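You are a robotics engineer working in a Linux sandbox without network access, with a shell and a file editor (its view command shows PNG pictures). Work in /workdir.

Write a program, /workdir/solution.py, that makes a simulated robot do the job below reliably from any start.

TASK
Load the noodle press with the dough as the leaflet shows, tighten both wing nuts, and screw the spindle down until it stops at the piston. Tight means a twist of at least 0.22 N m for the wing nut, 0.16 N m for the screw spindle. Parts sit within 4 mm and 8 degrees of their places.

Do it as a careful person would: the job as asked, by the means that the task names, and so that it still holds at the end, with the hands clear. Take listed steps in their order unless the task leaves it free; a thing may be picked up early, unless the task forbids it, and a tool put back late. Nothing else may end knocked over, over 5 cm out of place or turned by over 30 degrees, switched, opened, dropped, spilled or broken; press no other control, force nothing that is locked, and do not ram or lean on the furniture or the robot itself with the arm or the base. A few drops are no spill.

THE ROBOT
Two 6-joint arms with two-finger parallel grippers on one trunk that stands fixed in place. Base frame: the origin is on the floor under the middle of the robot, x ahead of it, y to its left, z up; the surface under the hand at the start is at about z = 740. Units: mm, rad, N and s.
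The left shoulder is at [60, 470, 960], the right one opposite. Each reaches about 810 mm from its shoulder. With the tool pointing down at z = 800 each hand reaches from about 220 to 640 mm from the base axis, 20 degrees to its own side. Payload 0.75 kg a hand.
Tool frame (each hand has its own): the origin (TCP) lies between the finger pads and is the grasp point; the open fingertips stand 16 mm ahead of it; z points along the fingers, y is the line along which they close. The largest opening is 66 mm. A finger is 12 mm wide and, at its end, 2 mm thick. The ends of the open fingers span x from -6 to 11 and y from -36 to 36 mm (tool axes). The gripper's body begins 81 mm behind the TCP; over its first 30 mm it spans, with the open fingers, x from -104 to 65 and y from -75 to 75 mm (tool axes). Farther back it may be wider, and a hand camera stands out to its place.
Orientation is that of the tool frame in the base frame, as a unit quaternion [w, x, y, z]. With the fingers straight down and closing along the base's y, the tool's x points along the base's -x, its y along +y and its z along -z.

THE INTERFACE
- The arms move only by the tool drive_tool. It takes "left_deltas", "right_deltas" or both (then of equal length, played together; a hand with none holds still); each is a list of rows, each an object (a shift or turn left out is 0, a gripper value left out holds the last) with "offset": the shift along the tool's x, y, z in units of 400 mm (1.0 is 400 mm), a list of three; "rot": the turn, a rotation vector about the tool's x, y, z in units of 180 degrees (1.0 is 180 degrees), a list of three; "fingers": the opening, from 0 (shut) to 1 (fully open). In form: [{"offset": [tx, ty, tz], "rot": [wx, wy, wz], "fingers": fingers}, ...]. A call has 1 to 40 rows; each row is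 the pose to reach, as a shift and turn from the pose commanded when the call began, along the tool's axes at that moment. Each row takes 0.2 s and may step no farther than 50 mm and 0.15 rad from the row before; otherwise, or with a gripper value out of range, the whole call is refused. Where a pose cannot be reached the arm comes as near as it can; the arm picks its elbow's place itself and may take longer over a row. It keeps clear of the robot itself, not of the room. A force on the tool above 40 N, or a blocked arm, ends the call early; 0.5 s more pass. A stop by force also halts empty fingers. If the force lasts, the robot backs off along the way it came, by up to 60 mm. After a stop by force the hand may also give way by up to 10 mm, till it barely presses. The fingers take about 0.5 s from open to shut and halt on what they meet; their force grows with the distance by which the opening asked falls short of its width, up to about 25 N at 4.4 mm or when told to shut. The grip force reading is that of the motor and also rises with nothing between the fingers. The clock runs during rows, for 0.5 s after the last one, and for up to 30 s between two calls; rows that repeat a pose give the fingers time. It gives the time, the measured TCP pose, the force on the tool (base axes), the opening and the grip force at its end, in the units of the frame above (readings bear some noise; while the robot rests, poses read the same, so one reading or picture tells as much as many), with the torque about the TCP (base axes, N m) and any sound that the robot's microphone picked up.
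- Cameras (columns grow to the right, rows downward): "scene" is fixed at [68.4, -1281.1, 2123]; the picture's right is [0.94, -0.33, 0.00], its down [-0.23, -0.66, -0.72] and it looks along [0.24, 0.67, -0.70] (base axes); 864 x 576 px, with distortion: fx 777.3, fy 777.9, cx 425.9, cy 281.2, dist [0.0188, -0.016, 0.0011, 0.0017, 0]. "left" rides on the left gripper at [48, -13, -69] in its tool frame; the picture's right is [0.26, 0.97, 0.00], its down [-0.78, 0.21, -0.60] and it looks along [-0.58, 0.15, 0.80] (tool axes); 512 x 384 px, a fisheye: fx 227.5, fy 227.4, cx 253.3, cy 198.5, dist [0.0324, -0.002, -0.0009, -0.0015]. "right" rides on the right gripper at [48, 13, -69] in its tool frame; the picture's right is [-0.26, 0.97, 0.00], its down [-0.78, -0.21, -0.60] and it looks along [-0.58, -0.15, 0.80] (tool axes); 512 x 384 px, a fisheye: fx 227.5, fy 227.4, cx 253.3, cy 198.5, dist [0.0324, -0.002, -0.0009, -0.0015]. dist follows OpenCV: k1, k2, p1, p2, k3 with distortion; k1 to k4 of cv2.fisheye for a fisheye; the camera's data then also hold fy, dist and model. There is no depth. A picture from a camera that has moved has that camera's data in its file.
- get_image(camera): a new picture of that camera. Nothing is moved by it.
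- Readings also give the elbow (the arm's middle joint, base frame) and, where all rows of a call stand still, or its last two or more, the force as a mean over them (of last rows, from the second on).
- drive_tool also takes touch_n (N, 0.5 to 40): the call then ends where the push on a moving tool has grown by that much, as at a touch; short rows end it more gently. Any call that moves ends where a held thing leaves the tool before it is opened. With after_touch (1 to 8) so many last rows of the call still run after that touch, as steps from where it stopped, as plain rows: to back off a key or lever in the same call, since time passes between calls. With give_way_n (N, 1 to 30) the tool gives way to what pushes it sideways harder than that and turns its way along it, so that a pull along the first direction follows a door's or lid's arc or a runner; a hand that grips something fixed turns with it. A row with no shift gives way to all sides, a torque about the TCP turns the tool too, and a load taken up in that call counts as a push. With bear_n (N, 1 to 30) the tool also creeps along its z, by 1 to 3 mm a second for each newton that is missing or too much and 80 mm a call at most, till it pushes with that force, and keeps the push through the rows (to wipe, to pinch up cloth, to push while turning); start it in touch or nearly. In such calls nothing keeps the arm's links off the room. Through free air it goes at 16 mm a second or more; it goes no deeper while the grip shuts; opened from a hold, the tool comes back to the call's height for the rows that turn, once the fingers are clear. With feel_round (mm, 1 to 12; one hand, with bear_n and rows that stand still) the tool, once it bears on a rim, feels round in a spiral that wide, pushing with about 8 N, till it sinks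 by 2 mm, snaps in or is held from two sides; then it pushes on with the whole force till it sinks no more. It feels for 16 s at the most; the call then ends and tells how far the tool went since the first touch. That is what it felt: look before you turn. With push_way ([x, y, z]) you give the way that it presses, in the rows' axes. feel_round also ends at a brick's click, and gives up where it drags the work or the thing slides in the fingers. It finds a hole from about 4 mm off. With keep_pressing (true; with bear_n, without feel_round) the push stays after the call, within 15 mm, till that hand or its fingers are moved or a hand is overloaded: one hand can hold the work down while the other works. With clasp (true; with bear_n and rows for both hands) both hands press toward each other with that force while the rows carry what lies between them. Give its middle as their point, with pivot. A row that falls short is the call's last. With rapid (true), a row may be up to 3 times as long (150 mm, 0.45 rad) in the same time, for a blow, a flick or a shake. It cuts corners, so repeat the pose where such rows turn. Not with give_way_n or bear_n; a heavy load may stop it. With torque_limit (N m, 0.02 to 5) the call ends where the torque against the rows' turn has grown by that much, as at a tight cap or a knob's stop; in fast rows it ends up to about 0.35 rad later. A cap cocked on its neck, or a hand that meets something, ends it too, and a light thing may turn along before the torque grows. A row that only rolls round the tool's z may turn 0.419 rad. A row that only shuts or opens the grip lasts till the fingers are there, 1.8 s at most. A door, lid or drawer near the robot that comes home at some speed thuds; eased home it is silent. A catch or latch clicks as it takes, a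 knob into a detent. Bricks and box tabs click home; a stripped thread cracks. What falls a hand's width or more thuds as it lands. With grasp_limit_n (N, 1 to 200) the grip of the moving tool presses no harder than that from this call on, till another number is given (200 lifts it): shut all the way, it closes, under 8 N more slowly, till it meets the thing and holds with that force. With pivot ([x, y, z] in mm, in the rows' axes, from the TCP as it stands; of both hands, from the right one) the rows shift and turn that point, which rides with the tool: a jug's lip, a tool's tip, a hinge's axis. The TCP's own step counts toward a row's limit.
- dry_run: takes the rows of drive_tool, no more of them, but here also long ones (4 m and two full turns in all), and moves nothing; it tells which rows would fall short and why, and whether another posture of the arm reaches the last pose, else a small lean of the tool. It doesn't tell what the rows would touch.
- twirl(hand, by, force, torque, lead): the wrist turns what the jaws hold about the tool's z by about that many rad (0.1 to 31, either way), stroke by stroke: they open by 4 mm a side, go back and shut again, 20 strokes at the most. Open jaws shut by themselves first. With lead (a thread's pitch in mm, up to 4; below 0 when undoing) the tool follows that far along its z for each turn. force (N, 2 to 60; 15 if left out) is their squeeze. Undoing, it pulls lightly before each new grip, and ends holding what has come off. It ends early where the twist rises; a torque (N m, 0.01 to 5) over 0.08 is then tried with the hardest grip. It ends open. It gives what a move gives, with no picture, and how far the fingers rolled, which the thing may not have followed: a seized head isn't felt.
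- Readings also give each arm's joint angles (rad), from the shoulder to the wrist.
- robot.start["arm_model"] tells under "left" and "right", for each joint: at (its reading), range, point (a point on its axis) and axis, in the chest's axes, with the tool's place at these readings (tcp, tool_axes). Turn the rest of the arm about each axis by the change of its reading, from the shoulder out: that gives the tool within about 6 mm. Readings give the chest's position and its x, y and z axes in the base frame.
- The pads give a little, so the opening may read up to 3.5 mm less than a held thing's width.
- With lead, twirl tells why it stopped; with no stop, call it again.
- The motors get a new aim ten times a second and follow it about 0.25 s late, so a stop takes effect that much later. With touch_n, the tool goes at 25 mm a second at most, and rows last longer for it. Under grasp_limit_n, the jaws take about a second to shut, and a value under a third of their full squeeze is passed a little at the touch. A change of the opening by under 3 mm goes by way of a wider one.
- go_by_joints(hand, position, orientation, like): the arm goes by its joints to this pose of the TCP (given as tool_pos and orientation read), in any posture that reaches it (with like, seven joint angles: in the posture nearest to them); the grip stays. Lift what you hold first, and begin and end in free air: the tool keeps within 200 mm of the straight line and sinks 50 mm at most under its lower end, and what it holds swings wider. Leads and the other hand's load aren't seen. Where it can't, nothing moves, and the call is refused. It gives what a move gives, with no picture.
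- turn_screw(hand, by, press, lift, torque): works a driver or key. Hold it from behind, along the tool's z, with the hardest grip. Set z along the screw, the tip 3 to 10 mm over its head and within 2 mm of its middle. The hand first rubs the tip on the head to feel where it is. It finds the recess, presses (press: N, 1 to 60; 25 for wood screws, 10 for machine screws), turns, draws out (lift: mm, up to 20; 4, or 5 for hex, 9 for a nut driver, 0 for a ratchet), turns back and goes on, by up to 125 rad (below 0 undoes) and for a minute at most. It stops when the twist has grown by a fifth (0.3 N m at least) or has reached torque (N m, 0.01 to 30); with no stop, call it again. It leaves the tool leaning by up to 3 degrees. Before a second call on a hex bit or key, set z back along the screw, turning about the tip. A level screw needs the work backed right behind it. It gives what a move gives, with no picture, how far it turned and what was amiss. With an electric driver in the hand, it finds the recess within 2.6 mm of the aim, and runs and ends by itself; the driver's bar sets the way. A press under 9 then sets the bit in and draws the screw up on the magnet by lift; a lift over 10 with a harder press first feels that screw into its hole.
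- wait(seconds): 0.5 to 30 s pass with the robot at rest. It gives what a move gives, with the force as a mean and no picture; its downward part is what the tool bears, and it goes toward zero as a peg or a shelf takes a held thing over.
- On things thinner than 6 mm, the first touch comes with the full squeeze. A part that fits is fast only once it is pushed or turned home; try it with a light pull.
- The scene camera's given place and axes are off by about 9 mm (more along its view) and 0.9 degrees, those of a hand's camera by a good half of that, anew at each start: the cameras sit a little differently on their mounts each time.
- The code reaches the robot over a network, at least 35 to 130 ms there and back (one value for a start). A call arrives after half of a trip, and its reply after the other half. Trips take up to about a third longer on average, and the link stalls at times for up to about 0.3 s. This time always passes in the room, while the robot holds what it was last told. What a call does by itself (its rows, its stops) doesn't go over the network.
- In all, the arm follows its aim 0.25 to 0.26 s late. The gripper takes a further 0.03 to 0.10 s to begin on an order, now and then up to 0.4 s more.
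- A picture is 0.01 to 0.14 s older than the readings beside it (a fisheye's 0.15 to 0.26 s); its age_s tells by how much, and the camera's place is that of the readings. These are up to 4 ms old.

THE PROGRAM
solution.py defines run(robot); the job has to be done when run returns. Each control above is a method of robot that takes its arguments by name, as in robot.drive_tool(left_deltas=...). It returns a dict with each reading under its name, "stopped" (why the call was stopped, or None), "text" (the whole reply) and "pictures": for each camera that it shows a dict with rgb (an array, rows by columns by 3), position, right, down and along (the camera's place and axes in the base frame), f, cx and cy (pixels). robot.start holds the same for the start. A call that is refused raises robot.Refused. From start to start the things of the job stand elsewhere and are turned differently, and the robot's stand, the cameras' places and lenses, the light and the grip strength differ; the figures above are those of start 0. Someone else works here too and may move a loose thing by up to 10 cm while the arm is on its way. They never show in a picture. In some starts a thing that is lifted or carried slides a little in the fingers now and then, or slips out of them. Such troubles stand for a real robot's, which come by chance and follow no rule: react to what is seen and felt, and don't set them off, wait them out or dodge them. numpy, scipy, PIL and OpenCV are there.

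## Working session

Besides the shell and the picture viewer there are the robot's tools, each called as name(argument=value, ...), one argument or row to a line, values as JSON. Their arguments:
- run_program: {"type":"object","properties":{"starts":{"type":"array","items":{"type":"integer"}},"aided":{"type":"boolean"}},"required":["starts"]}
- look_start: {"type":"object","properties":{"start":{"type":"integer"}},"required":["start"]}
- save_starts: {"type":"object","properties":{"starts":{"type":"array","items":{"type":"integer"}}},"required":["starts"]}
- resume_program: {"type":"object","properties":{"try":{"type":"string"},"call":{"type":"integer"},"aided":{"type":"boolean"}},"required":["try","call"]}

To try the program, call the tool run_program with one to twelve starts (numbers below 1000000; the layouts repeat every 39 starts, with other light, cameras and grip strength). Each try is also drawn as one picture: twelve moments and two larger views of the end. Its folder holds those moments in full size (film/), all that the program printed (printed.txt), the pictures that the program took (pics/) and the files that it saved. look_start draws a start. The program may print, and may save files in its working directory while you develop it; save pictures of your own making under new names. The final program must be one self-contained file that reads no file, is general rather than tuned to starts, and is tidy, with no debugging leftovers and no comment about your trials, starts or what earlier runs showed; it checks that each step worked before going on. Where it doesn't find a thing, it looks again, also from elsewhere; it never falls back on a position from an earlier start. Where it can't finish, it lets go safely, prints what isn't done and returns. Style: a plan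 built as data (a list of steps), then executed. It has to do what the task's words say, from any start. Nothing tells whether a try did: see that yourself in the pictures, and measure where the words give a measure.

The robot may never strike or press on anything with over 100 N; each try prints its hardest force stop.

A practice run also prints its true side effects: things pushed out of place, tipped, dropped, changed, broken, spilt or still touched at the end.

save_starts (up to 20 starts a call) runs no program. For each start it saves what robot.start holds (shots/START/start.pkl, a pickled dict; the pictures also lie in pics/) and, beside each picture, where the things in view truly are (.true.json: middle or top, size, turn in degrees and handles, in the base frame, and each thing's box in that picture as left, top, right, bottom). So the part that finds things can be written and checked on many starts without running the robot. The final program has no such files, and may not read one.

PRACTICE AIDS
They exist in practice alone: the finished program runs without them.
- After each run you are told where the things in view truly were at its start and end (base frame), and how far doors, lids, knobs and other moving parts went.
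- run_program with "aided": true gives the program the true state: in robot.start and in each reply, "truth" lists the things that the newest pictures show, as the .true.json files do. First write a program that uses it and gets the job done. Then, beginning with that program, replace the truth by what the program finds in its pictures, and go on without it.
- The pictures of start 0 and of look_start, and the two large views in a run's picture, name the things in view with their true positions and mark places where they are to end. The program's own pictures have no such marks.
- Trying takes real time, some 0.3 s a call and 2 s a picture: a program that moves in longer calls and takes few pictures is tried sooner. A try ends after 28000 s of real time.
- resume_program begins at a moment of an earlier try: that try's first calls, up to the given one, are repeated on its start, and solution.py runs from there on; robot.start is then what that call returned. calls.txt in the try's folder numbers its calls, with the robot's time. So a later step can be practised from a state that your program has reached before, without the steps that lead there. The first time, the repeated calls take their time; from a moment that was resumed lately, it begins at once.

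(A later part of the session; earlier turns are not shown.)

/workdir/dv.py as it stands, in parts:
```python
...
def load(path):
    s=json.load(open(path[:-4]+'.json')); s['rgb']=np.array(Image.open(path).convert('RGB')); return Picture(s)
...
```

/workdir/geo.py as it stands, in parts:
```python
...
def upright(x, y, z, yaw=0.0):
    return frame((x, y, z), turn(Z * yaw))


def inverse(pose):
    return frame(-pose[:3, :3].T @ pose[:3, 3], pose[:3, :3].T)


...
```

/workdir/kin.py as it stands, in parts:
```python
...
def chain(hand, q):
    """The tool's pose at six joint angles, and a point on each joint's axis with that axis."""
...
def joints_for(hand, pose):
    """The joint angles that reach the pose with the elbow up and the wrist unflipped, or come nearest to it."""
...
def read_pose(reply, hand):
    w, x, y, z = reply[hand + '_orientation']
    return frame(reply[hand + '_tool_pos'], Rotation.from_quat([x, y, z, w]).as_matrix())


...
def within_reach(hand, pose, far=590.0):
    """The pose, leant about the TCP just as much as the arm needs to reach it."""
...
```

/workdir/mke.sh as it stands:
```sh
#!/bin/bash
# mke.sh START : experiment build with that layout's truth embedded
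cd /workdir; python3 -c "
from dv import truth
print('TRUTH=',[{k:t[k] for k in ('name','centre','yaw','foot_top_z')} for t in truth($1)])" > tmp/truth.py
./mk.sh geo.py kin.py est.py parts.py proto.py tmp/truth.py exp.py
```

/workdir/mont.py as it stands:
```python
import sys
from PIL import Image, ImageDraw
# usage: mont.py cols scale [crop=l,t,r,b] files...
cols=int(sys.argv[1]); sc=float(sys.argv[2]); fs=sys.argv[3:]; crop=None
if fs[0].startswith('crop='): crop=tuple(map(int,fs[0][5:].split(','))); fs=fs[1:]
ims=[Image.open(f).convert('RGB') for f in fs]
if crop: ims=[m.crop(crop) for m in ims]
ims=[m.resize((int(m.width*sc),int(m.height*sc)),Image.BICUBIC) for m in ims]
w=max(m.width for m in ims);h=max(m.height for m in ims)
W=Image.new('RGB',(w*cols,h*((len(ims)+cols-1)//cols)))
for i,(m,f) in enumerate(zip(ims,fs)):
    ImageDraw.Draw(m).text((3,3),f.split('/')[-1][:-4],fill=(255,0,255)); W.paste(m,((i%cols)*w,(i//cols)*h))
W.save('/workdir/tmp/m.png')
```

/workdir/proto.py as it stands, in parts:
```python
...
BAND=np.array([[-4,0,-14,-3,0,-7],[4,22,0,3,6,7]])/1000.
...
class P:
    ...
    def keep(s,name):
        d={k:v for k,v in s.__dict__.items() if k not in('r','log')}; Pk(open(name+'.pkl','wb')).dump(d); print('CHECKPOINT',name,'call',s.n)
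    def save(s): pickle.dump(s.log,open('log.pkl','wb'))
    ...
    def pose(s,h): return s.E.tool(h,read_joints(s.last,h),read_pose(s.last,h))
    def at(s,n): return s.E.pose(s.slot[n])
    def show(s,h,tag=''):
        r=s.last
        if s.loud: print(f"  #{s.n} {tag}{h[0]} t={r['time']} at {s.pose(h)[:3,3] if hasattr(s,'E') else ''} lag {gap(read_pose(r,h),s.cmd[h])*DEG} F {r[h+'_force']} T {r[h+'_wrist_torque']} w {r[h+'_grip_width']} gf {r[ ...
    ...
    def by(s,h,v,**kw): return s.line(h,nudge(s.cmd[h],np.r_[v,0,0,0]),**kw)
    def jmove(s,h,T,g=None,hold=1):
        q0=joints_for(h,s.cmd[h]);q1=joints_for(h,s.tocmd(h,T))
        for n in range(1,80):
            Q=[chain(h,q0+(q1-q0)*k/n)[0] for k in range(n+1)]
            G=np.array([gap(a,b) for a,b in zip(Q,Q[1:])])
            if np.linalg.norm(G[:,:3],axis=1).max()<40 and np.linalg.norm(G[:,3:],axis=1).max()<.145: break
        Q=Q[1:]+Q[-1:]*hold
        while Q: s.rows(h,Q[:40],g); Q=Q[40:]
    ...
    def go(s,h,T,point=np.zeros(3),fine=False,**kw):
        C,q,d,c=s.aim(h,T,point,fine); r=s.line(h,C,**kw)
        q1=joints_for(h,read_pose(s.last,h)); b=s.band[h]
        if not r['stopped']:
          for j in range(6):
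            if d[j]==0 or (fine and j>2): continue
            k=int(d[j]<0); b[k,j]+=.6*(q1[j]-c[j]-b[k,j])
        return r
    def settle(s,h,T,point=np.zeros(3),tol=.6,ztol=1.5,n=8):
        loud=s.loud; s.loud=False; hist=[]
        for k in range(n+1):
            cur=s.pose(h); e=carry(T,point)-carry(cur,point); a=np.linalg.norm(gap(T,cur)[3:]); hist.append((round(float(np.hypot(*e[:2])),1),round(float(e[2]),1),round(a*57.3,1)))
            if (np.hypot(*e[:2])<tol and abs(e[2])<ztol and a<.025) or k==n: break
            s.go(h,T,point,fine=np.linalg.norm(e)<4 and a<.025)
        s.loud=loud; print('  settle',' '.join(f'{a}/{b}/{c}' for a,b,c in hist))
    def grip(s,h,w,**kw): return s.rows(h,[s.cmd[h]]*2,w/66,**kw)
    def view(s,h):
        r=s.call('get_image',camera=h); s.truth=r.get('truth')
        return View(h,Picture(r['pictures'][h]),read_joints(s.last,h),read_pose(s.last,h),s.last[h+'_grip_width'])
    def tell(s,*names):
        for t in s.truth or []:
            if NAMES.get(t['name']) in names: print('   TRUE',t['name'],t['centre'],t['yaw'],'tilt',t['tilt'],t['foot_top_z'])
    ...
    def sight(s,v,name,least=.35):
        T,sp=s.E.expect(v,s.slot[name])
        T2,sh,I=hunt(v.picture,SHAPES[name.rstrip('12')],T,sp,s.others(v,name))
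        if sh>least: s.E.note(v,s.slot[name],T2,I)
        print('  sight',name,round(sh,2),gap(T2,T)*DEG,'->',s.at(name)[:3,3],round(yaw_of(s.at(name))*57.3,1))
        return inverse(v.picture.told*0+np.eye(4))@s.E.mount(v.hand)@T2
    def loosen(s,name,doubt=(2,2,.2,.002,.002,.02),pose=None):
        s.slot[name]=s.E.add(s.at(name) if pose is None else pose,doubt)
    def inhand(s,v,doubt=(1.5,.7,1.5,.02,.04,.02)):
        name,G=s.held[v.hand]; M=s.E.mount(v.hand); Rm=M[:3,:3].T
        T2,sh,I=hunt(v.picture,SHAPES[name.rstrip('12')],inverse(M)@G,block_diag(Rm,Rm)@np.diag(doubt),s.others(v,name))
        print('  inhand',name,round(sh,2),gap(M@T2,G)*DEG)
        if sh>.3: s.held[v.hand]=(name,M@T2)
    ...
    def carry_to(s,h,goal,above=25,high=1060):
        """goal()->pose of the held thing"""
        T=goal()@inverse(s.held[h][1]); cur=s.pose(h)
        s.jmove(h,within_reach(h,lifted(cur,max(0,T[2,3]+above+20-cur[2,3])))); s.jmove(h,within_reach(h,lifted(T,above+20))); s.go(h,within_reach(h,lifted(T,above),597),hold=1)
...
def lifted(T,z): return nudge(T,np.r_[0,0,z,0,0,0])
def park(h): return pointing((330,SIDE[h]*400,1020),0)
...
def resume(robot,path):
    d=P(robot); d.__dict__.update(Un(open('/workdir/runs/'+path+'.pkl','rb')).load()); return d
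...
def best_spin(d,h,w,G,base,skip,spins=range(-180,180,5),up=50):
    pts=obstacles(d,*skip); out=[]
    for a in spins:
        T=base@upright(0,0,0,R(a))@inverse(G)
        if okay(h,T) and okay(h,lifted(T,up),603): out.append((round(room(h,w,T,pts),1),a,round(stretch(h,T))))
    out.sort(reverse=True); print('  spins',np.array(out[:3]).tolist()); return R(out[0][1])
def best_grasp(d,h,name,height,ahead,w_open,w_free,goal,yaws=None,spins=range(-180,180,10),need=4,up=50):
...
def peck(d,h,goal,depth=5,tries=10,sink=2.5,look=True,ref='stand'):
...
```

```bash
cd /workdir; cat runs/027_start4/printed.txt | cut -c1-220 | head -18
```

```text
[ 0.81  0.55  0.92  0.    1.68 -1.3 ] 581.4726723731984
  sight stand 0.6 [-2.63 -1.1   0.34 -0.05 -0.7   0.53] -> [ 409.39 -102.09  740.02] 0.3
  sight spindle 0.79 [-1.17 -0.7   0.23  1.21 -0.24  0.09] -> [ 408.82 -101.65  927.66] -59.3
CHECKPOINT at call 272
  #273 r t=371.5 at [ 407.84 -102.45 1019.63] lag [ 0.69  0.2  -6.81 -0.51  0.33  0.5 ] F [7.0, 5.0, 0.7] T [-0.03, -0.05, -0.05] w 18.3 gf 14.6  
  #274 r t=373.8 at [ 407.53 -101.17 1019.28] lag [ 0.39  1.5  -7.11 -0.39  0.23  1.42] F [2.3, 2.5, -0.2] T [0.0, 0.07, 0.16] w 18.3 gf 15.1  
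   TRUE screw spindle [410.0, -101.0, 973.0] 123.0 tilt 0 [927.0, 1019.0]
   TRUE press stand [435.0, -102.0, 844.0] -90.0 tilt 0 [740.0, 948.0]
  #279 r t=379.2 at [ 408.26 -100.91 1017.1 ] lag [ 0.77  1.28 -6.77 -0.77  0.43  0.14] F [8.2, 8.1, 2.9] T [-0.1, 0.0, -0.1] w 44.1 gf 0.1  
  #280 r t=381.4 at [ 407.8  -101.03 1016.58] lag [ 0.27  1.18 -7.27 -0.57  0.31  0.29] F [5.5, 4.3, -0.5] T [0.0, 0.07, -0.03] w 17.9 gf 14.7  
  #281 r t=383.6 at [ 408.43 -102.07 1015.93] lag [ 0.87  0.18 -7.97 -0.65  0.34  0.96] F [1.8, 0.6, -0.8] T [0.2, -0.02, 0.06] w 17.9 gf 14.2  
   TRUE screw spindle [410.0, -101.0, 972.0] -56.0 tilt 0 [926.0, 1018.0]
   TRUE press stand [435.0, -102.0, 844.0] -90.0 tilt 0 [740.0, 948.0]
  #286 r t=389.1 at [ 408.41 -102.04 1016.03] lag [ 0.93  0.23 -6.55 -0.75  0.41 -0.21] F [7.7, 8.1, 2.6] T [-0.04, -0.01, -0.07] w 44.1 gf 0.1  
  #287 r t=391.3 at [ 408.53 -102.16 1015.75] lag [ 1.03  0.13 -6.85 -0.55  0.29  0.04] F [7.4, 6.6, 0.3] T [-0.13, -0.05, -0.14] w 18.0 gf 15.2  
  #288 r t=393.6 at [ 407.62 -100.97 1015.27] lag [ 0.13  1.33 -7.25 -0.42  0.19  1.21] F [2.3, 4.0, -0.3] T [0.12, -0.13, 0.09] w 18.0 gf 14.8  
   TRUE screw spindle [410.0, -101.0, 971.0] 126.0 tilt 0 [926.0, 1017.0]
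   TRUE press stand [435.0, -102.0, 844.0] -90.0 tilt 0 [740.0, 948.0]
```

```bash
cd /workdir
cat > exp.py <<'E'
def run(robot):
    d=resume(robot,'016_start8/barrel_in')
    try:
        h='left'; d.loud=False; name='dough'
        def where(): print((d.pose(h)@d.held[h][1])[:3,3])
        g,b=best_grasp(d,h,'dough',25,8,62,48,lifted(d.at('stand'),135),need=3)
        T=g(d.at(name)); d.jmove(h,within_reach(h,lifted(T,130)),1); d.go(h,lifted(T,45),hold=1)
        d.sight(d.view(h),name); d.tell(name); T=g(d.at(name))
        d.go(h,lifted(T,25)); d.view(h); d.tell(name); d.go(h,lifted(T,4),step=10); d.settle(h,T,tol=1,ztol=1,n=2); d.view(h); d.tell(name); d.keep('at_dough')
        G=inverse(d.pose(h))@d.at(name); print(G[:3,3]); d.loud=True; d.grip(h,0,grasp_limit_n=10); d.view(h); d.tell(name)
        d.grip(h,0,grasp_limit_n=200); d.view(h); d.tell(name); G[1,3]=0; d.held[h]=(name,G)
        T=d.pose(h); d.go(h,lifted(T,5)); d.go(h,lifted(T,30),step=10); d.go(h,within_reach(h,lifted(T,90)),hold=1); d.inhand(d.view(h)); d.tell(name); G=d.held[h][1]; d.keep('dough_held')
        a=best_spin(d,h,50,G,lifted(d.at('stand'),135),['dough'])
        goal=lambda: d.at('barrel')@upright(0,0,70,a)
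        d.carry_to(h,goal,55); d.go(h,lifted(goal()@inverse(G),20),step=15,hold=1); d.loud=False
        peck(d,h,goal,ref='barrel'); d.by(h,-Z*20,step=5); where(); d.view(h); d.tell('dough')
        d.grip(h,52); d.show(h); d.view(h); d.tell('dough','barrel','stand'); d.held.pop(h); d.loosen('dough',pose=lifted(d.at('stand'),87)); d.band[h]=BAND.copy()
        T=d.pose(h); d.go(h,lifted(T,30),step=10); d.jmove(h,within_reach(h,lifted(T,110))); d.view(h); d.jmove(h,park(h)); d.keep('dough_in')
    finally: d.save()
E
./mke.sh 8
```

```text
(no output)
```

resume_program(
  try="016_start8",
  call=124,
  aided=true,
)

```text
start 8: the program ran to its end; ended at 178 s after 35 calls; force stops 0; side effects: press barrel is still touched; picture: runs/028_start8/film.png
truly, at the start (base frame, mm): noodle disc middle [523.0, 286.0, 782.0], turned 63.0 degrees; press barrel middle [438.0, 491.0, 775.0], turned 98.0 degrees; rice dough roll middle [304.0, 146.0, 762.0], turned -131.0 degrees; piston middle [277.0, 12.0, 762.0], turned -149.0 degrees; bridge bar middle [370.0, -188.0, 750.0], turned -177.0 degrees; wing nut middle [475.0, -69.0, 752.0], turned 38.0 degrees; wing nut middle [527.0, -277.0, 752.0], turned 167.0 degrees; screw spindle middle [496.0, 233.0, 786.0], turned -27.0 degrees; press stand middle [444.0, 70.0, 844.0], turned -90.0 degrees; parts block middle [510.0, 260.0, 760.0], turned -117.0 degrees; leaflet middle [699.0, -178.0, 873.0], turned -86.0 degrees; steel saucer middle [320.0, 390.0, 745.0], turned 90.0 degrees
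truly, at the end (base frame, mm): noodle disc middle [420.0, 70.0, 825.0], turned 8.0 degrees; press barrel middle [206.0, -102.0, 767.0], turned -169.0 degrees; rice dough roll middle [283.0, 194.0, 762.0], turned -129.0 degrees; piston middle [271.0, 13.0, 762.0], turned -146.0 degrees; bridge bar middle [370.0, -188.0, 750.0], turned -177.0 degrees; wing nut middle [475.0, -69.0, 752.0], turned 38.0 degrees; wing nut middle [527.0, -277.0, 752.0], turned 167.0 degrees; screw spindle middle [496.0, 231.0, 786.0], turned -23.0 degrees; steel saucer middle [320.0, 390.0, 745.0], turned 90.0 degrees; parts block middle [510.0, 260.0, 760.0], turned -117.0 degrees; press stand middle [444.0, 70.0, 844.0], turned -90.0 degrees
299.02 151.37 778.72] lag [ 3.35 -3.68  3.19 -0.71  0.1   1.04] F [-0.1, 0.8, 0.2] T [-0.02, -0.06, 0.03] w 0.3 gf 0.0  
   TRUE rice dough roll [283.0, 194.0, 762.0] -129.0 tilt 0 [740.0, 785.0]
  #135 l t=149.3 at [298.93 151.48 778.72] lag [ 3.25 -3.58  3.19 -0.71  0.1   1.04] F [0.2, -0.5, 0.8] T [-0.03, -0.09, 0.02] w 0.3 gf 0.2  
   TRUE rice dough roll [283.0, 194.0, 762.0] -129.0 tilt 0 [740.0, 785.0]
  #137 l t=150.1 at [298.03 152.64 783.46] lag [ 0.47 -0.18 -5.78  0.44  0.96  0.92] F [1.3, -1.4, -2.8] T [-0.09, 0.0, 0.05] w 0.3 gf 0.0  
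  #138 l t=151.3 at [300.96 148.51 811.21] lag [-0.94  1.31 -6.77  0.51  0.94  0.87] F [0.1, 0.5, -2.6] T [-0.07, -0.02, 0.08] w 0.3 gf 0.0  
  #139 l t=152.5 at [297.98 149.49 869.67] lag [-0.03  1.16 -6.77  0.58  0.93  0.47] F [0.3, 0.5, -3.3] T [0.0, 0.0, 0.05] w 0.3 gf 0.1  
  inhand dough 0.09 [-1.35  2.44 -0.01  2.64  2.25 -0.09]
   TRUE rice dough roll [283.0, 194.0, 762.0] -129.0 tilt 0 [740.0, 785.0]
CHECKPOINT dough_held call 140
  spins [[3.2, 85.0, 562.0], [3.2, 75.0, 562.0], [3.2, 70.0, 562.0]]
  #141 l t=154.4 at [ 297.48  147.99 1004.28] lag [-0.42 -1.53 -7.9   0.48  0.96  0.25] F [-0.1, -0.8, -2.9] T [-0.01, -0.09, -0.04] w 0.3 gf 0.2  
  #142 l t=158.8 at [ 420.46   67.01 1012.35] lag [ 0.75  0.29  0.13 -0.17  0.39  0.85] F [-8.3, 7.4, -3.7] T [-0.03, 0.0, 0.07] w 0.3 gf 0.0  
  #143 l t=159.8 at [421.55  68.1  990.11] lag [ 3.19  2.98  0.5  -0.3   0.24  1.27] F [-8.5, 7.8, -2.3] T [-0.04, 0.02, 0.07] w 0.3 gf 0.0  
  #144 l t=161.0 at [420.9   67.29 952.56] lag [  4.77   1.52 -10.18   0.32   1.12   1.01] F [8.6, -9.3, 1.8] T [0.04, 0.03, 0.08] w 0.3 gf 0.1  
   rehearse [ 0.43  3.03 -9.2   0.67  0.54  0.43]
  inhand dough 0.08 [ 0.25 -0.03  0.06 -0.03 -0.56 -0.  ]
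  sight barrel 0.39 [1.77 1.08 0.83 0.02 0.33 0.13] -> [417.27  69.91 827.02] -0.1
   rehearse [ 1.83 -0.1   2.69  0.09 -0.02  0.37]
  inhand dough 0.07 [-0.74  0.02 -0.22  0.05  2.06  0.  ]
  sight barrel 0.33 [0.6  0.72 0.36 0.51 0.02 0.04] -> [417.27  69.91 827.02] -0.1
   rehearse [ 1.31  0.21 -3.91  0.23  0.05  0.42]
   peck [0 0] [ 0.64  1.09 -2.79  0.27  0.17  0.28] z -7.8 [8.1, -9.2, 0.6]
[417.7   70.85 871.98]
   TRUE rice dough roll [283.0, 194.0, 762.0] -129.0 tilt 0 [740.0, 785.0]
   TRUE press barrel [206.0, -102.0, 767.0] -169.0 tilt 90 [736.0, 798.0]
   TRUE rice dough roll [283.0, 194.0, 762.0] -129.0 tilt 0 [740.0, 785.0]
   TRUE press stand [444.0, 70.0, 844.0] -90.0 tilt 0 [740.0, 948.0]
CHECKPOINT dough_in call 159
```

```bash
cd /workdir; cat runs/028_start8/printed.txt | cut -c1-220 | head -24; python3 mont.py 3 1 $(ls runs/028_start8/pics/*left.png | sed -n '1p;2p;3p;4p;6p;9p')
```

```text
  grasp dough lean 0 flip 180 head -71 spin 140 room 3.1
  sight dough 0.62 [ 2.6   5.51  2.92 -0.59  0.06  0.01] -> [302.05 147.13 740.09] -131.0
   TRUE rice dough roll [283.0, 194.0, 762.0] -129.0 tilt 0 [740.0, 785.0]
   TRUE rice dough roll [283.0, 194.0, 762.0] -129.0 tilt 0 [740.0, 785.0]
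  settle 0.5/-5.3/0.1 1.0/-0.0/0.3
   TRUE rice dough roll [283.0, 194.0, 762.0] -129.0 tilt 0 [740.0, 785.0]
CHECKPOINT at_dough call 132
[ 4.5  -1.05 40.3 ]
  #133 l t=148.2 at [299.02 151.37 778.72] lag [ 3.35 -3.68  3.19 -0.71  0.1   1.04] F [-0.1, 0.8, 0.2] T [-0.02, -0.06, 0.03] w 0.3 gf 0.0  
   TRUE rice dough roll [283.0, 194.0, 762.0] -129.0 tilt 0 [740.0, 785.0]
  #135 l t=149.3 at [298.93 151.48 778.72] lag [ 3.25 -3.58  3.19 -0.71  0.1   1.04] F [0.2, -0.5, 0.8] T [-0.03, -0.09, 0.02] w 0.3 gf 0.2  
   TRUE rice dough roll [283.0, 194.0, 762.0] -129.0 tilt 0 [740.0, 785.0]
  #137 l t=150.1 at [298.03 152.64 783.46] lag [ 0.47 -0.18 -5.78  0.44  0.96  0.92] F [1.3, -1.4, -2.8] T [-0.09, 0.0, 0.05] w 0.3 gf 0.0  
  #138 l t=151.3 at [300.96 148.51 811.21] lag [-0.94  1.31 -6.77  0.51  0.94  0.87] F [0.1, 0.5, -2.6] T [-0.07, -0.02, 0.08] w 0.3 gf 0.0  
  #139 l t=152.5 at [297.98 149.49 869.67] lag [-0.03  1.16 -6.77  0.58  0.93  0.47] F [0.3, 0.5, -3.3] T [0.0, 0.0, 0.05] w 0.3 gf 0.1  
  inhand dough 0.09 [-1.35  2.44 -0.01  2.64  2.25 -0.09]
   TRUE rice dough roll [283.0, 194.0, 762.0] -129.0 tilt 0 [740.0, 785.0]
CHECKPOINT dough_held call 140
  spins [[3.2, 85.0, 562.0], [3.2, 75.0, 562.0], [3.2, 70.0, 562.0]]
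  #141 l t=154.4 at [ 297.48  147.99 1004.28] lag [-0.42 -1.53 -7.9   0.48  0.96  0.25] F [-0.1, -0.8, -2.9] T [-0.01, -0.09, -0.04] w 0.3 gf 0.2  
  #142 l t=158.8 at [ 420.46   67.01 1012.35] lag [ 0.75  0.29  0.13 -0.17  0.39  0.85] F [-8.3, 7.4, -3.7] T [-0.03, 0.0, 0.07] w 0.3 gf 0.0  
  #143 l t=159.8 at [421.55  68.1  990.11] lag [ 3.19  2.98  0.5  -0.3   0.24  1.27] F [-8.5, 7.8, -2.3] T [-0.04, 0.02, 0.07] w 0.3 gf 0.0  
  #144 l t=161.0 at [420.9   67.29 952.56] lag [  4.77   1.52 -10.18   0.32   1.12   1.01] F [8.6, -9.3, 1.8] T [0.04, 0.03, 0.08] w 0.3 gf 0.1  
   rehearse [ 0.43  3.03 -9.2   0.67  0.54  0.43]
```

View /workdir/tmp/m.png

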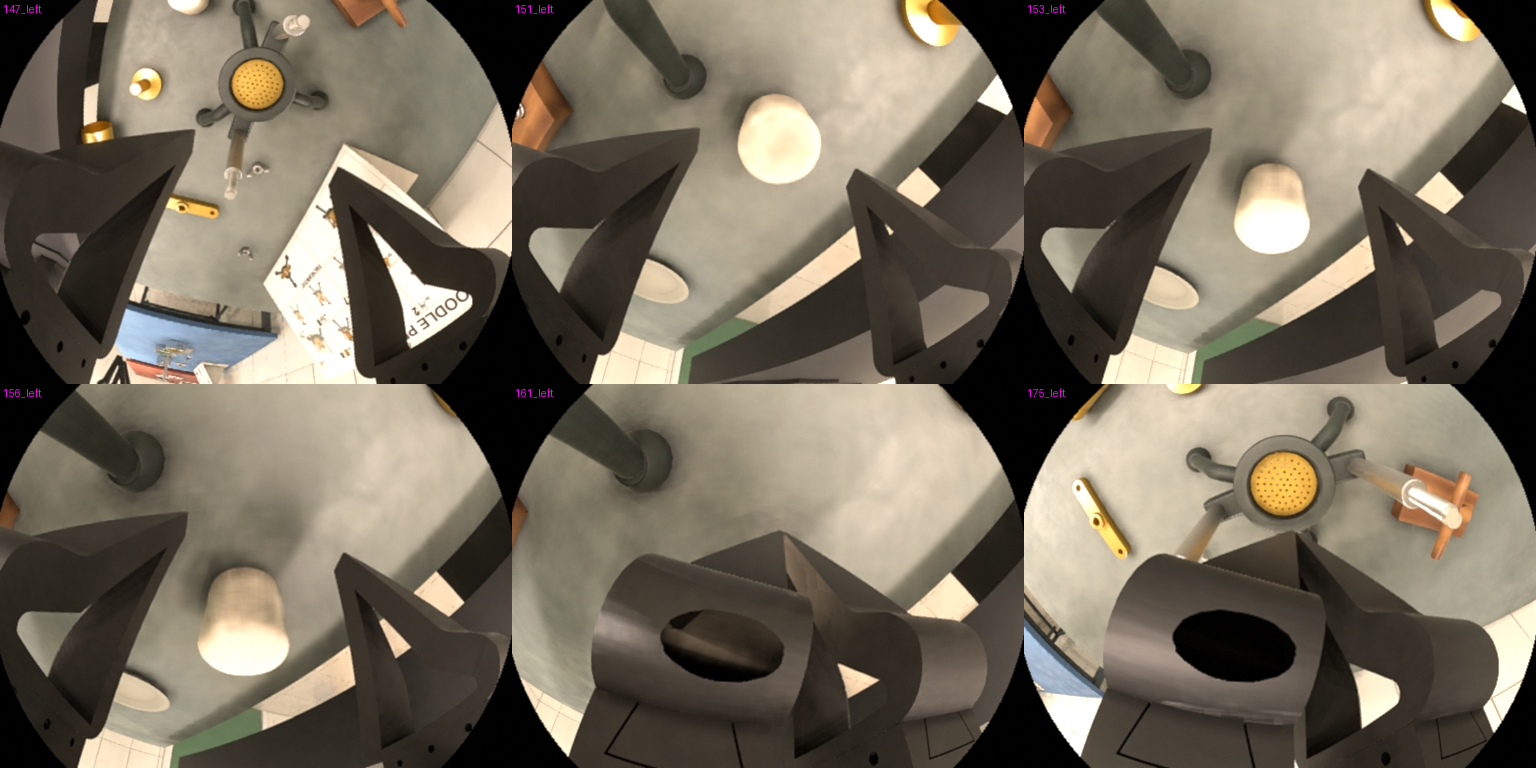

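```bash
cd /workdir; cat runs/016_start8/printed.txt | cut -c1-200 | tail -22; tail -18 runs/016_start8/calls.txt; ls runs/016_start8/pics runs/028_start8/pics runs/017_start8/pics | grep png | tr '\n' ' '; python3 mont.py 3 1 $(ls runs/016_start8/pics/*.png | tail -3) $(ls runs/017_start8/pics/*.png | head -1) $(ls runs/028_start8/pics/*.png | head -1) $(ls runs/017_start8/pics/*.png | tail -1)
```

```text
   TRUE press barrel [420.0, 69.0, 867.0] 176.0 tilt 0 [832.0, 902.0]
   TRUE press stand [444.0, 70.0, 844.0] -90.0 tilt 0 [740.0, 948.0]
  #119 l t=128.3 at [416.5   64.56 896.18] lag [-0.71 -0.52 -4.15  0.48  0.57  0.2 ] F [3.9, -3.6, -2.3] T [0.11, 0.11, 0.06] w 53.0 gf 32.9  
[417.39  70.07 828.86]
  #120 l t=129.4 at [416.6   64.56 896.18] lag [-0.61 -0.52 -4.15  0.49  0.57  0.36] F [2.0, -2.8, 0.9] T [0.04, 0.05, 0.02] w 60.0 gf 0.1  
   TRUE noodle disc [420.0, 71.0, 825.0] 6.0 tilt 0 [823.0, 827.0]
   TRUE press barrel [418.0, 69.0, 862.0] 176.0 tilt 1 [826.0, 898.0]
   TRUE press stand [444.0, 70.0, 844.0] -90.0 tilt 0 [740.0, 948.0]
  #122 l t=130.9 at [415.65  66.11 925.05] lag [ -1.96   1.46 -13.07   1.31   1.17   0.26] F [0.3, -0.6, -2.7] T [-0.04, 0.03, 0.03] w 60.0 gf 0.2  
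  #123 l t=132.1 at [ 415.78   65.26 1007.34] lag [-0.79  0.72  1.18  0.1   0.2  -0.14] F [-7.7, 7.2, -3.9] T [0.01, -0.06, -0.05] w 60.0 gf 0.1  
  sight barrel 0.83 [-1.84  1.22  0.05 -0.03  0.41  0.28] -> [416.21  69.09 827.02] -0.2
   TRUE press barrel [418.0, 69.0, 862.0] 176.0 tilt 1 [826.0, 898.0]
CHECKPOINT barrel_in call 124
Traceback (most recent call last):
  File "solution.py", line 910, in run
    g,b=best_grasp(d,h,'dough',28,8,60,48,lifted(d.at('stand'),130),need=3)
    ^^^
TypeError: cannot unpack non-iterable NoneType object
107 116.8 s drive_tool
108 117.6 s drive_tool
109 118.4 s drive_tool
110 118.5 s get_image
111 120.2 s drive_tool
112 122.0 s drive_tool
113 122.1 s get_image
114 124.0 s drive_tool
115 124.1 s get_image
116 126.0 s drive_tool
117 127.4 s drive_tool
118 127.5 s get_image
119 128.3 s drive_tool
120 129.4 s drive_tool
121 129.5 s get_image
122 130.9 s drive_tool
123 132.1 s drive_tool
124 132.1 s get_image
134_left.png 137_left.png 139_left.png 143_left.png 146_left.png 149_left.png 150_left.png 154_left.png 171_left.png 179_left.png 182_left.png 187_left.png 189_left.png 193_left.png 198_right.png 215_right.png 223_right.png 225_right.png 229_right.png 232_right.png 235_right.png 147_left.png 151_left.png 153_left.png 156_left.png 159_left.png 161_left.png 165_left.png 173_left.png 175_left.png 180_left.png 182_left.png 185_left.png 
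```

View /workdir/tmp/m.png

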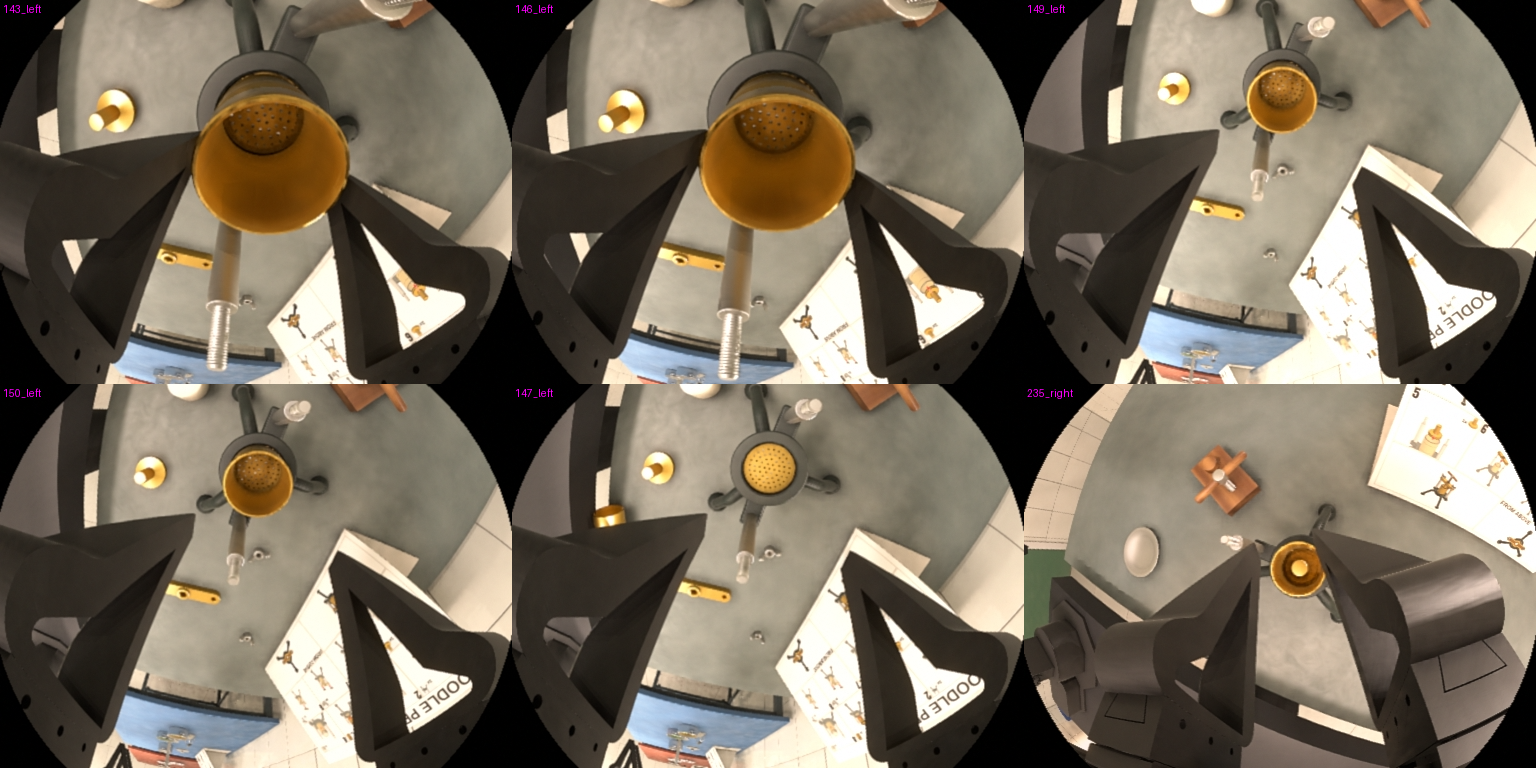

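```bash
cd /workdir; ls runs/028_start8/film; diff <(head -124 runs/028_start8/calls.txt) <(head -124 runs/016_start8/calls.txt) | head -20; cat runs/014_start8/printed.txt | cut -c1-160| tail -12; cat runs/016_start8/printed.txt | cut -c1-160| head -12; head -124 runs/028_start8/calls.txt | sed -n '60,124p' | awk '{printf "%s:%s:%s ",$1,$2,substr($4,1,3)}'
```

```text
00_0s.png
01_20s.png
02_31s.png
03_48s.png
04_59s.png
05_75s.png
06_86s.png
07_105s.png
08_117s.png
09_139s.png
10_159s.png
11_178s.png
65,124c65,124
< 65 72.5 s get_image
< 66 75.3 s drive_tool
< 67 80.4 s drive_tool
< 68 81.8 s drive_tool
< 69 81.8 s get_image
< 70 82.7 s drive_tool
< 71 83.5 s drive_tool
< 72 84.5 s drive_tool
< 73 85.3 s drive_tool
< 74 86.1 s drive_tool
< 75 86.8 s drive_tool
< 76 87.6 s drive_tool
< 77 88.4 s drive_tool
< 78 89.3 s drive_tool
< 79 90.1 s drive_tool
< 80 90.9 s drive_tool
< 81 92.1 s drive_tool
< 82 92.9 s drive_tool
< 83 94.0 s drive_tool
   TRUE press barrel [420.0, 66.0, 867.0] 175.0 tilt 11 [827.0, 907.0]
   TRUE press stand [444.0, 70.0, 844.0] -90.0 tilt 0 [740.0, 948.0]
  #113 l t=137.1 at [416.79  57.6  898.16] lag [0. 0. 0. 0. 0. 0.] F [-1.9, 3.7, -1.2] T [-0.04, -0.05, 0.03] w 53.1 gf 33.1  
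[418.13  60.64 830.22]
  #114 l t=138.6 at [417.55  56.08 896.82] lag [ 0.9  -1.4  -1.3  -0.55 -0.27  0.02] F [0.1, -0.2, 9.4] T [0.17, 0.21, 0.08] w 53.1 gf 32.7  
   text: []
[419.18  58.44 828.85]
  #115 l t=139.4 at [417.55  56.08 896.82] lag [ 0.9  -1.4  -1.3  -0.55 -0.27  0.02] F [0.4, -0.6, 8.9] T [0.18, 0.24, 0.04] w 53.1 gf 33.2  
[419.18  58.44 828.85]
   TRUE press barrel [420.0, 65.0, 866.0] 175.0 tilt 10 [826.0, 906.0]
   TRUE press stand [444.0, 70.0, 844.0] -90.0 tilt 0 [740.0, 948.0]
CHECKPOINT barrel_in call 116
   rehearse [-0.66  0.47 -3.72  0.11  0.19  0.15]
  inhand barrel 0.66 [ 0.23  0.05 -0.54 -0.01  0.12  0.  ]
  sight stand 0.72 [-0.65 -0.22  0.15 -0.17 -0.01 -0.04] -> [417.93  70.66 740.  ] -0.1
   rehearse [-0.75  0.73 -0.32  0.32  0.25  0.18]
  inhand barrel 0.64 [0.02 0.08 0.03 0.01 0.02 0.  ]
  sight stand 0.73 [-0.63  0.09  0.1  -0.17  0.03 -0.09] -> [417.88  70.69 740.  ] -0.2
   rehearse [-0.22  0.8  -3.    0.34  0.11 -0.04]
   peck [0 0] [-0.28 -0.63  0.29 -0.15  0.12 -0.16] z -4.7 [5.0, -6.0, -1.5]
   TRUE press barrel [420.0, 69.0, 867.0] 176.0 tilt 0 [832.0, 902.0]
   TRUE press stand [444.0, 70.0, 844.0] -90.0 tilt 0 [740.0, 948.0]
  #119 l t=128.3 at [416.5   64.56 896.18] lag [-0.71 -0.52 -4.15  0.48  0.57  0.2 ] F [3.9, -3.6, -2.3] T [0.11, 0.11, 0.06] w 53.0 gf 32.9  
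[417.39  70.07 828.86]
60:68.2:get 61:69.6:dri 62:69.7:get 63:71.1:dri 64:72.5:dri 65:72.5:get 66:75.3:dri 67:80.4:dri 68:81.8:dri 69:81.8:get 70:82.7:dri 71:83.5:dri 72:84.5:dri 73:85.3:dri 74:86.1:dri 75:86.8:dri 76:87.6:dri 77:88.4:dri 78:89.3:dri 79:90.1:dri 80:90.9:dri 81:92.1:dri 82:92.9:dri 83:94.0:dri 84:95.4:dri 85:95.5:get 86:97.8:dri 87:101.2:dri 88:102.2:dri 89:104.7:dri 90:104.8:get 91:105.7:dri 92:106.5:dri 93:107.3:dri 94:108.1:dri 95:108.8:dri 96:109.6:dri 97:110.4:dri 98:111.2:dri 99:111.9:dri 100:112.0:get 101:113.0:dri 102:113.7:dri 103:114.5:dri 104:115.3:dri 105:116.0:dri 106:116.8:dri 107:117.6:dri 108:118.4:dri 109:119.1:dri 110:119.2:get 111:121.0:dri 112:122.8:dri 113:122.8:get 114:124.8:dri 115:124.8:get 116:126.8:dri 117:128.2:dri 118:128.2:get 119:129.0:dri 120:130.4:dri 121:130.5:get 122:131.8:dri 123:133.0:dri 124:133.1:get 
```

```bash
cd /workdir; python3 mont.py 3 0.6 runs/028_start8/film/0[4-9]*.png
```

```text
(no output)
```

View /workdir/tmp/m.png

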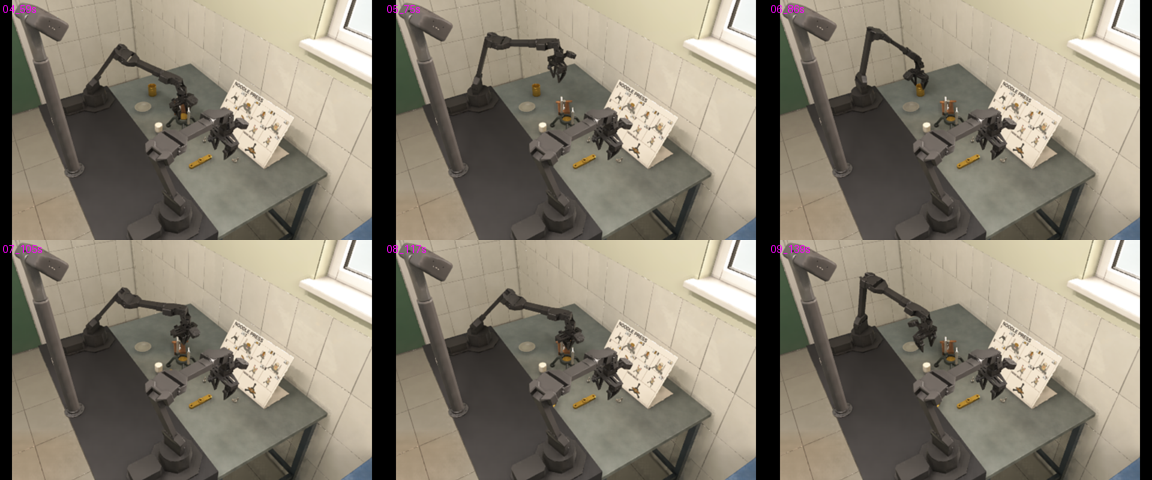

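```bash
cd /workdir; python3 mont.py 2 2.2 crop=250,130,620,420 runs/028_start8/film/07*.png runs/028_start8/film/08*.png
```

```text
(no output)
```

View /workdir/tmp/m.png

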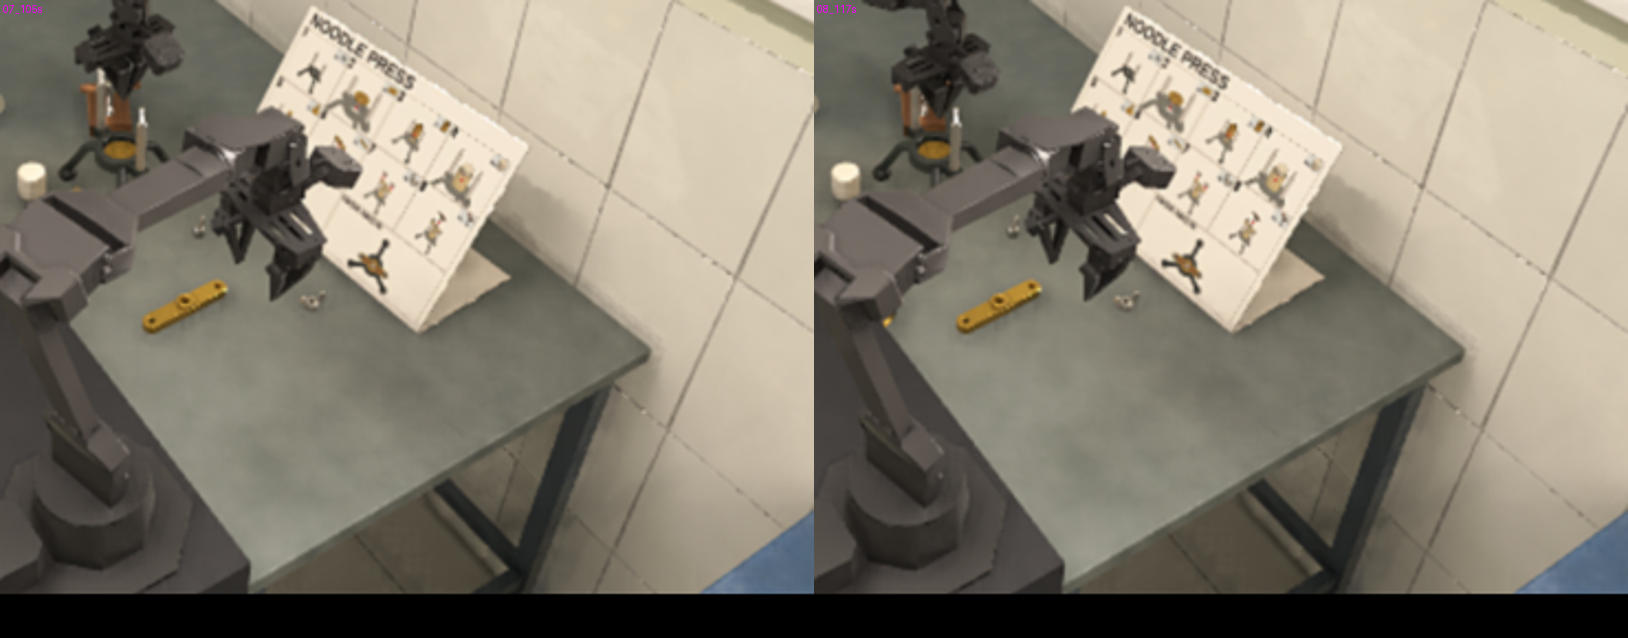

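```bash
cd /workdir
cat > tmp/lagfit.py <<'E'
import sys; sys.path.insert(0,'/workdir')
from dv import *
import glob
sys.path.insert(0,'/workdir/tmp')
from plot import panel
rows=[]
for f in sorted(glob.glob('runs/0*/log.pkl')):
    try: L=pickle.load(open(f,'rb'))
    except Exception as e: print(f,e); continue
    st=int(f.split('start')[1].split('/')[0]); prev=None
    for n,kw,r in L:
        if 'left_tool_pos' not in r: continue
        if prev is not None and 'cmd' in r and n=='drive_tool' and not r['stopped'] and set(kw)<= {'left_deltas','right_deltas'} and len(kw)==1:
            h=list(kw)[0].split('_')[0]
            if r[h+'_finger_force']<5:
                q=joints_for(h,read_pose(r,h)); q0=joints_for(h,read_pose(prev,h)); c=joints_for(h,r['cmd'][h])
                T,pts,ax=chain(h,q)
                tq=lambda j,p: np.cross(p-pts[j],-Z)@ax[j]
                rows.append(dict(run=f[5:8],st=st,h=h,q=q,d=q-q0,lag=q-c,n=len(kw[h+'_deltas']),t2=[tq(1,pts[2]),tq(1,pts[3]),tq(1,T[:3,3])],t3=[tq(2,pts[3]),tq(2,T[:3,3])],t4=[tq(3,T[:3,3])],t5=[tq(4,T[:3,3])],T=T))
        prev=r
print(len(rows)); pickle.dump(rows,open('tmp/lags.pkl','wb'))
for key in sorted({(r['st'],r['h']) for r in rows}):
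    Rr=[r for r in rows if (r['st'],r['h'])==key]; print(key,len(Rr))
    for j in range(6):
        o=''
        for sg in (1,-1):
            v=np.array([r['lag'][j]*1000 for r in Rr if r['d'][j]*sg>.008 and abs(r['lag'][j])<.1])
            if len(v): o+=f'  {sg:+d}: n{len(v):3d} med {np.median(v):6.1f} sd {1.48*np.median(abs(v-np.median(v))):4.1f}'
        print('  q',j+1,o)
E
python3 tmp/lagfit.py; cat tmp/plot.py
```

```text
import numpy as np, cv2
COL=[(0,0,0),(220,0,0),(0,0,220),(0,150,0),(200,120,0),(150,0,150)]
def panel(series,w=780,h=260,title='',xs=None):
    im=np.full((h,w,3),255,np.uint8)
    lo=min(np.nanmin(s) for s in series); hi=max(np.nanmax(s) for s in series)+1e-9
    X=[np.arange(len(s)) for s in series] if xs is None else xs
    x0=min(np.min(x) for x in X); x1=max(np.max(x) for x in X)+1e-9
    fy=lambda v:int(h-15-(v-lo)/(hi-lo)*(h-30)); fx=lambda v:int(45+(v-x0)/(x1-x0)*(w-55))
    st=10**np.floor(np.log10((hi-lo)/3)); st*= (1 if (hi-lo)/st<8 else 2 if (hi-lo)/st<16 else 5)
    for v in np.arange(np.ceil(lo/st)*st,hi,st):
        cv2.line(im,(45,fy(v)),(w,fy(v)),(220,220,220),1); cv2.putText(im,f'{v:.4g}',(0,fy(v)+4),0,.38,(0,0,0),1)
    sx=10**np.floor(np.log10((x1-x0)/3)); sx*=(1 if (x1-x0)/sx<12 else 2 if (x1-x0)/sx<20 else 5)
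    for v in np.arange(np.ceil(x0/sx)*sx,x1,sx):
        cv2.line(im,(fx(v),0),(fx(v),h-12),(220,220,220),1); cv2.putText(im,f'{v:.4g}',(fx(v)-8,h-2),0,.38,(0,0,0),1)
    for s,x,c in zip(series,X,COL):
        p=np.array([(fx(a),fy(b)) for a,b in zip(x,s)])
        cv2.polylines(im,[p],False,c,1,cv2.LINE_AA)
        for a in p: cv2.circle(im,tuple(map(int,a)),1,c,-1)
    cv2.putText(im,title,(60,14),0,.5,(0,0,0),1)
    return imTraceback (most recent call last):
  File "/workdir/tmp/lagfit.py", line 16, in <module>
    q=joints_for(h,read_pose(r,h)); q0=joints_for(h,read_pose(prev,h)); c=joints_for(h,r['cmd'][h])
                                                                          ~~~~~~~~~~^^^^^^^^^^^^^^^
  File "/workdir/kin.py", line 42, in joints_for
    reach = pose[:3, 3] - WRIST * pose[:3, 2] - shoulder(hand)
            ~~~~^^^^^^^
TypeError: tuple indices must be integers or slices, not tuple
```

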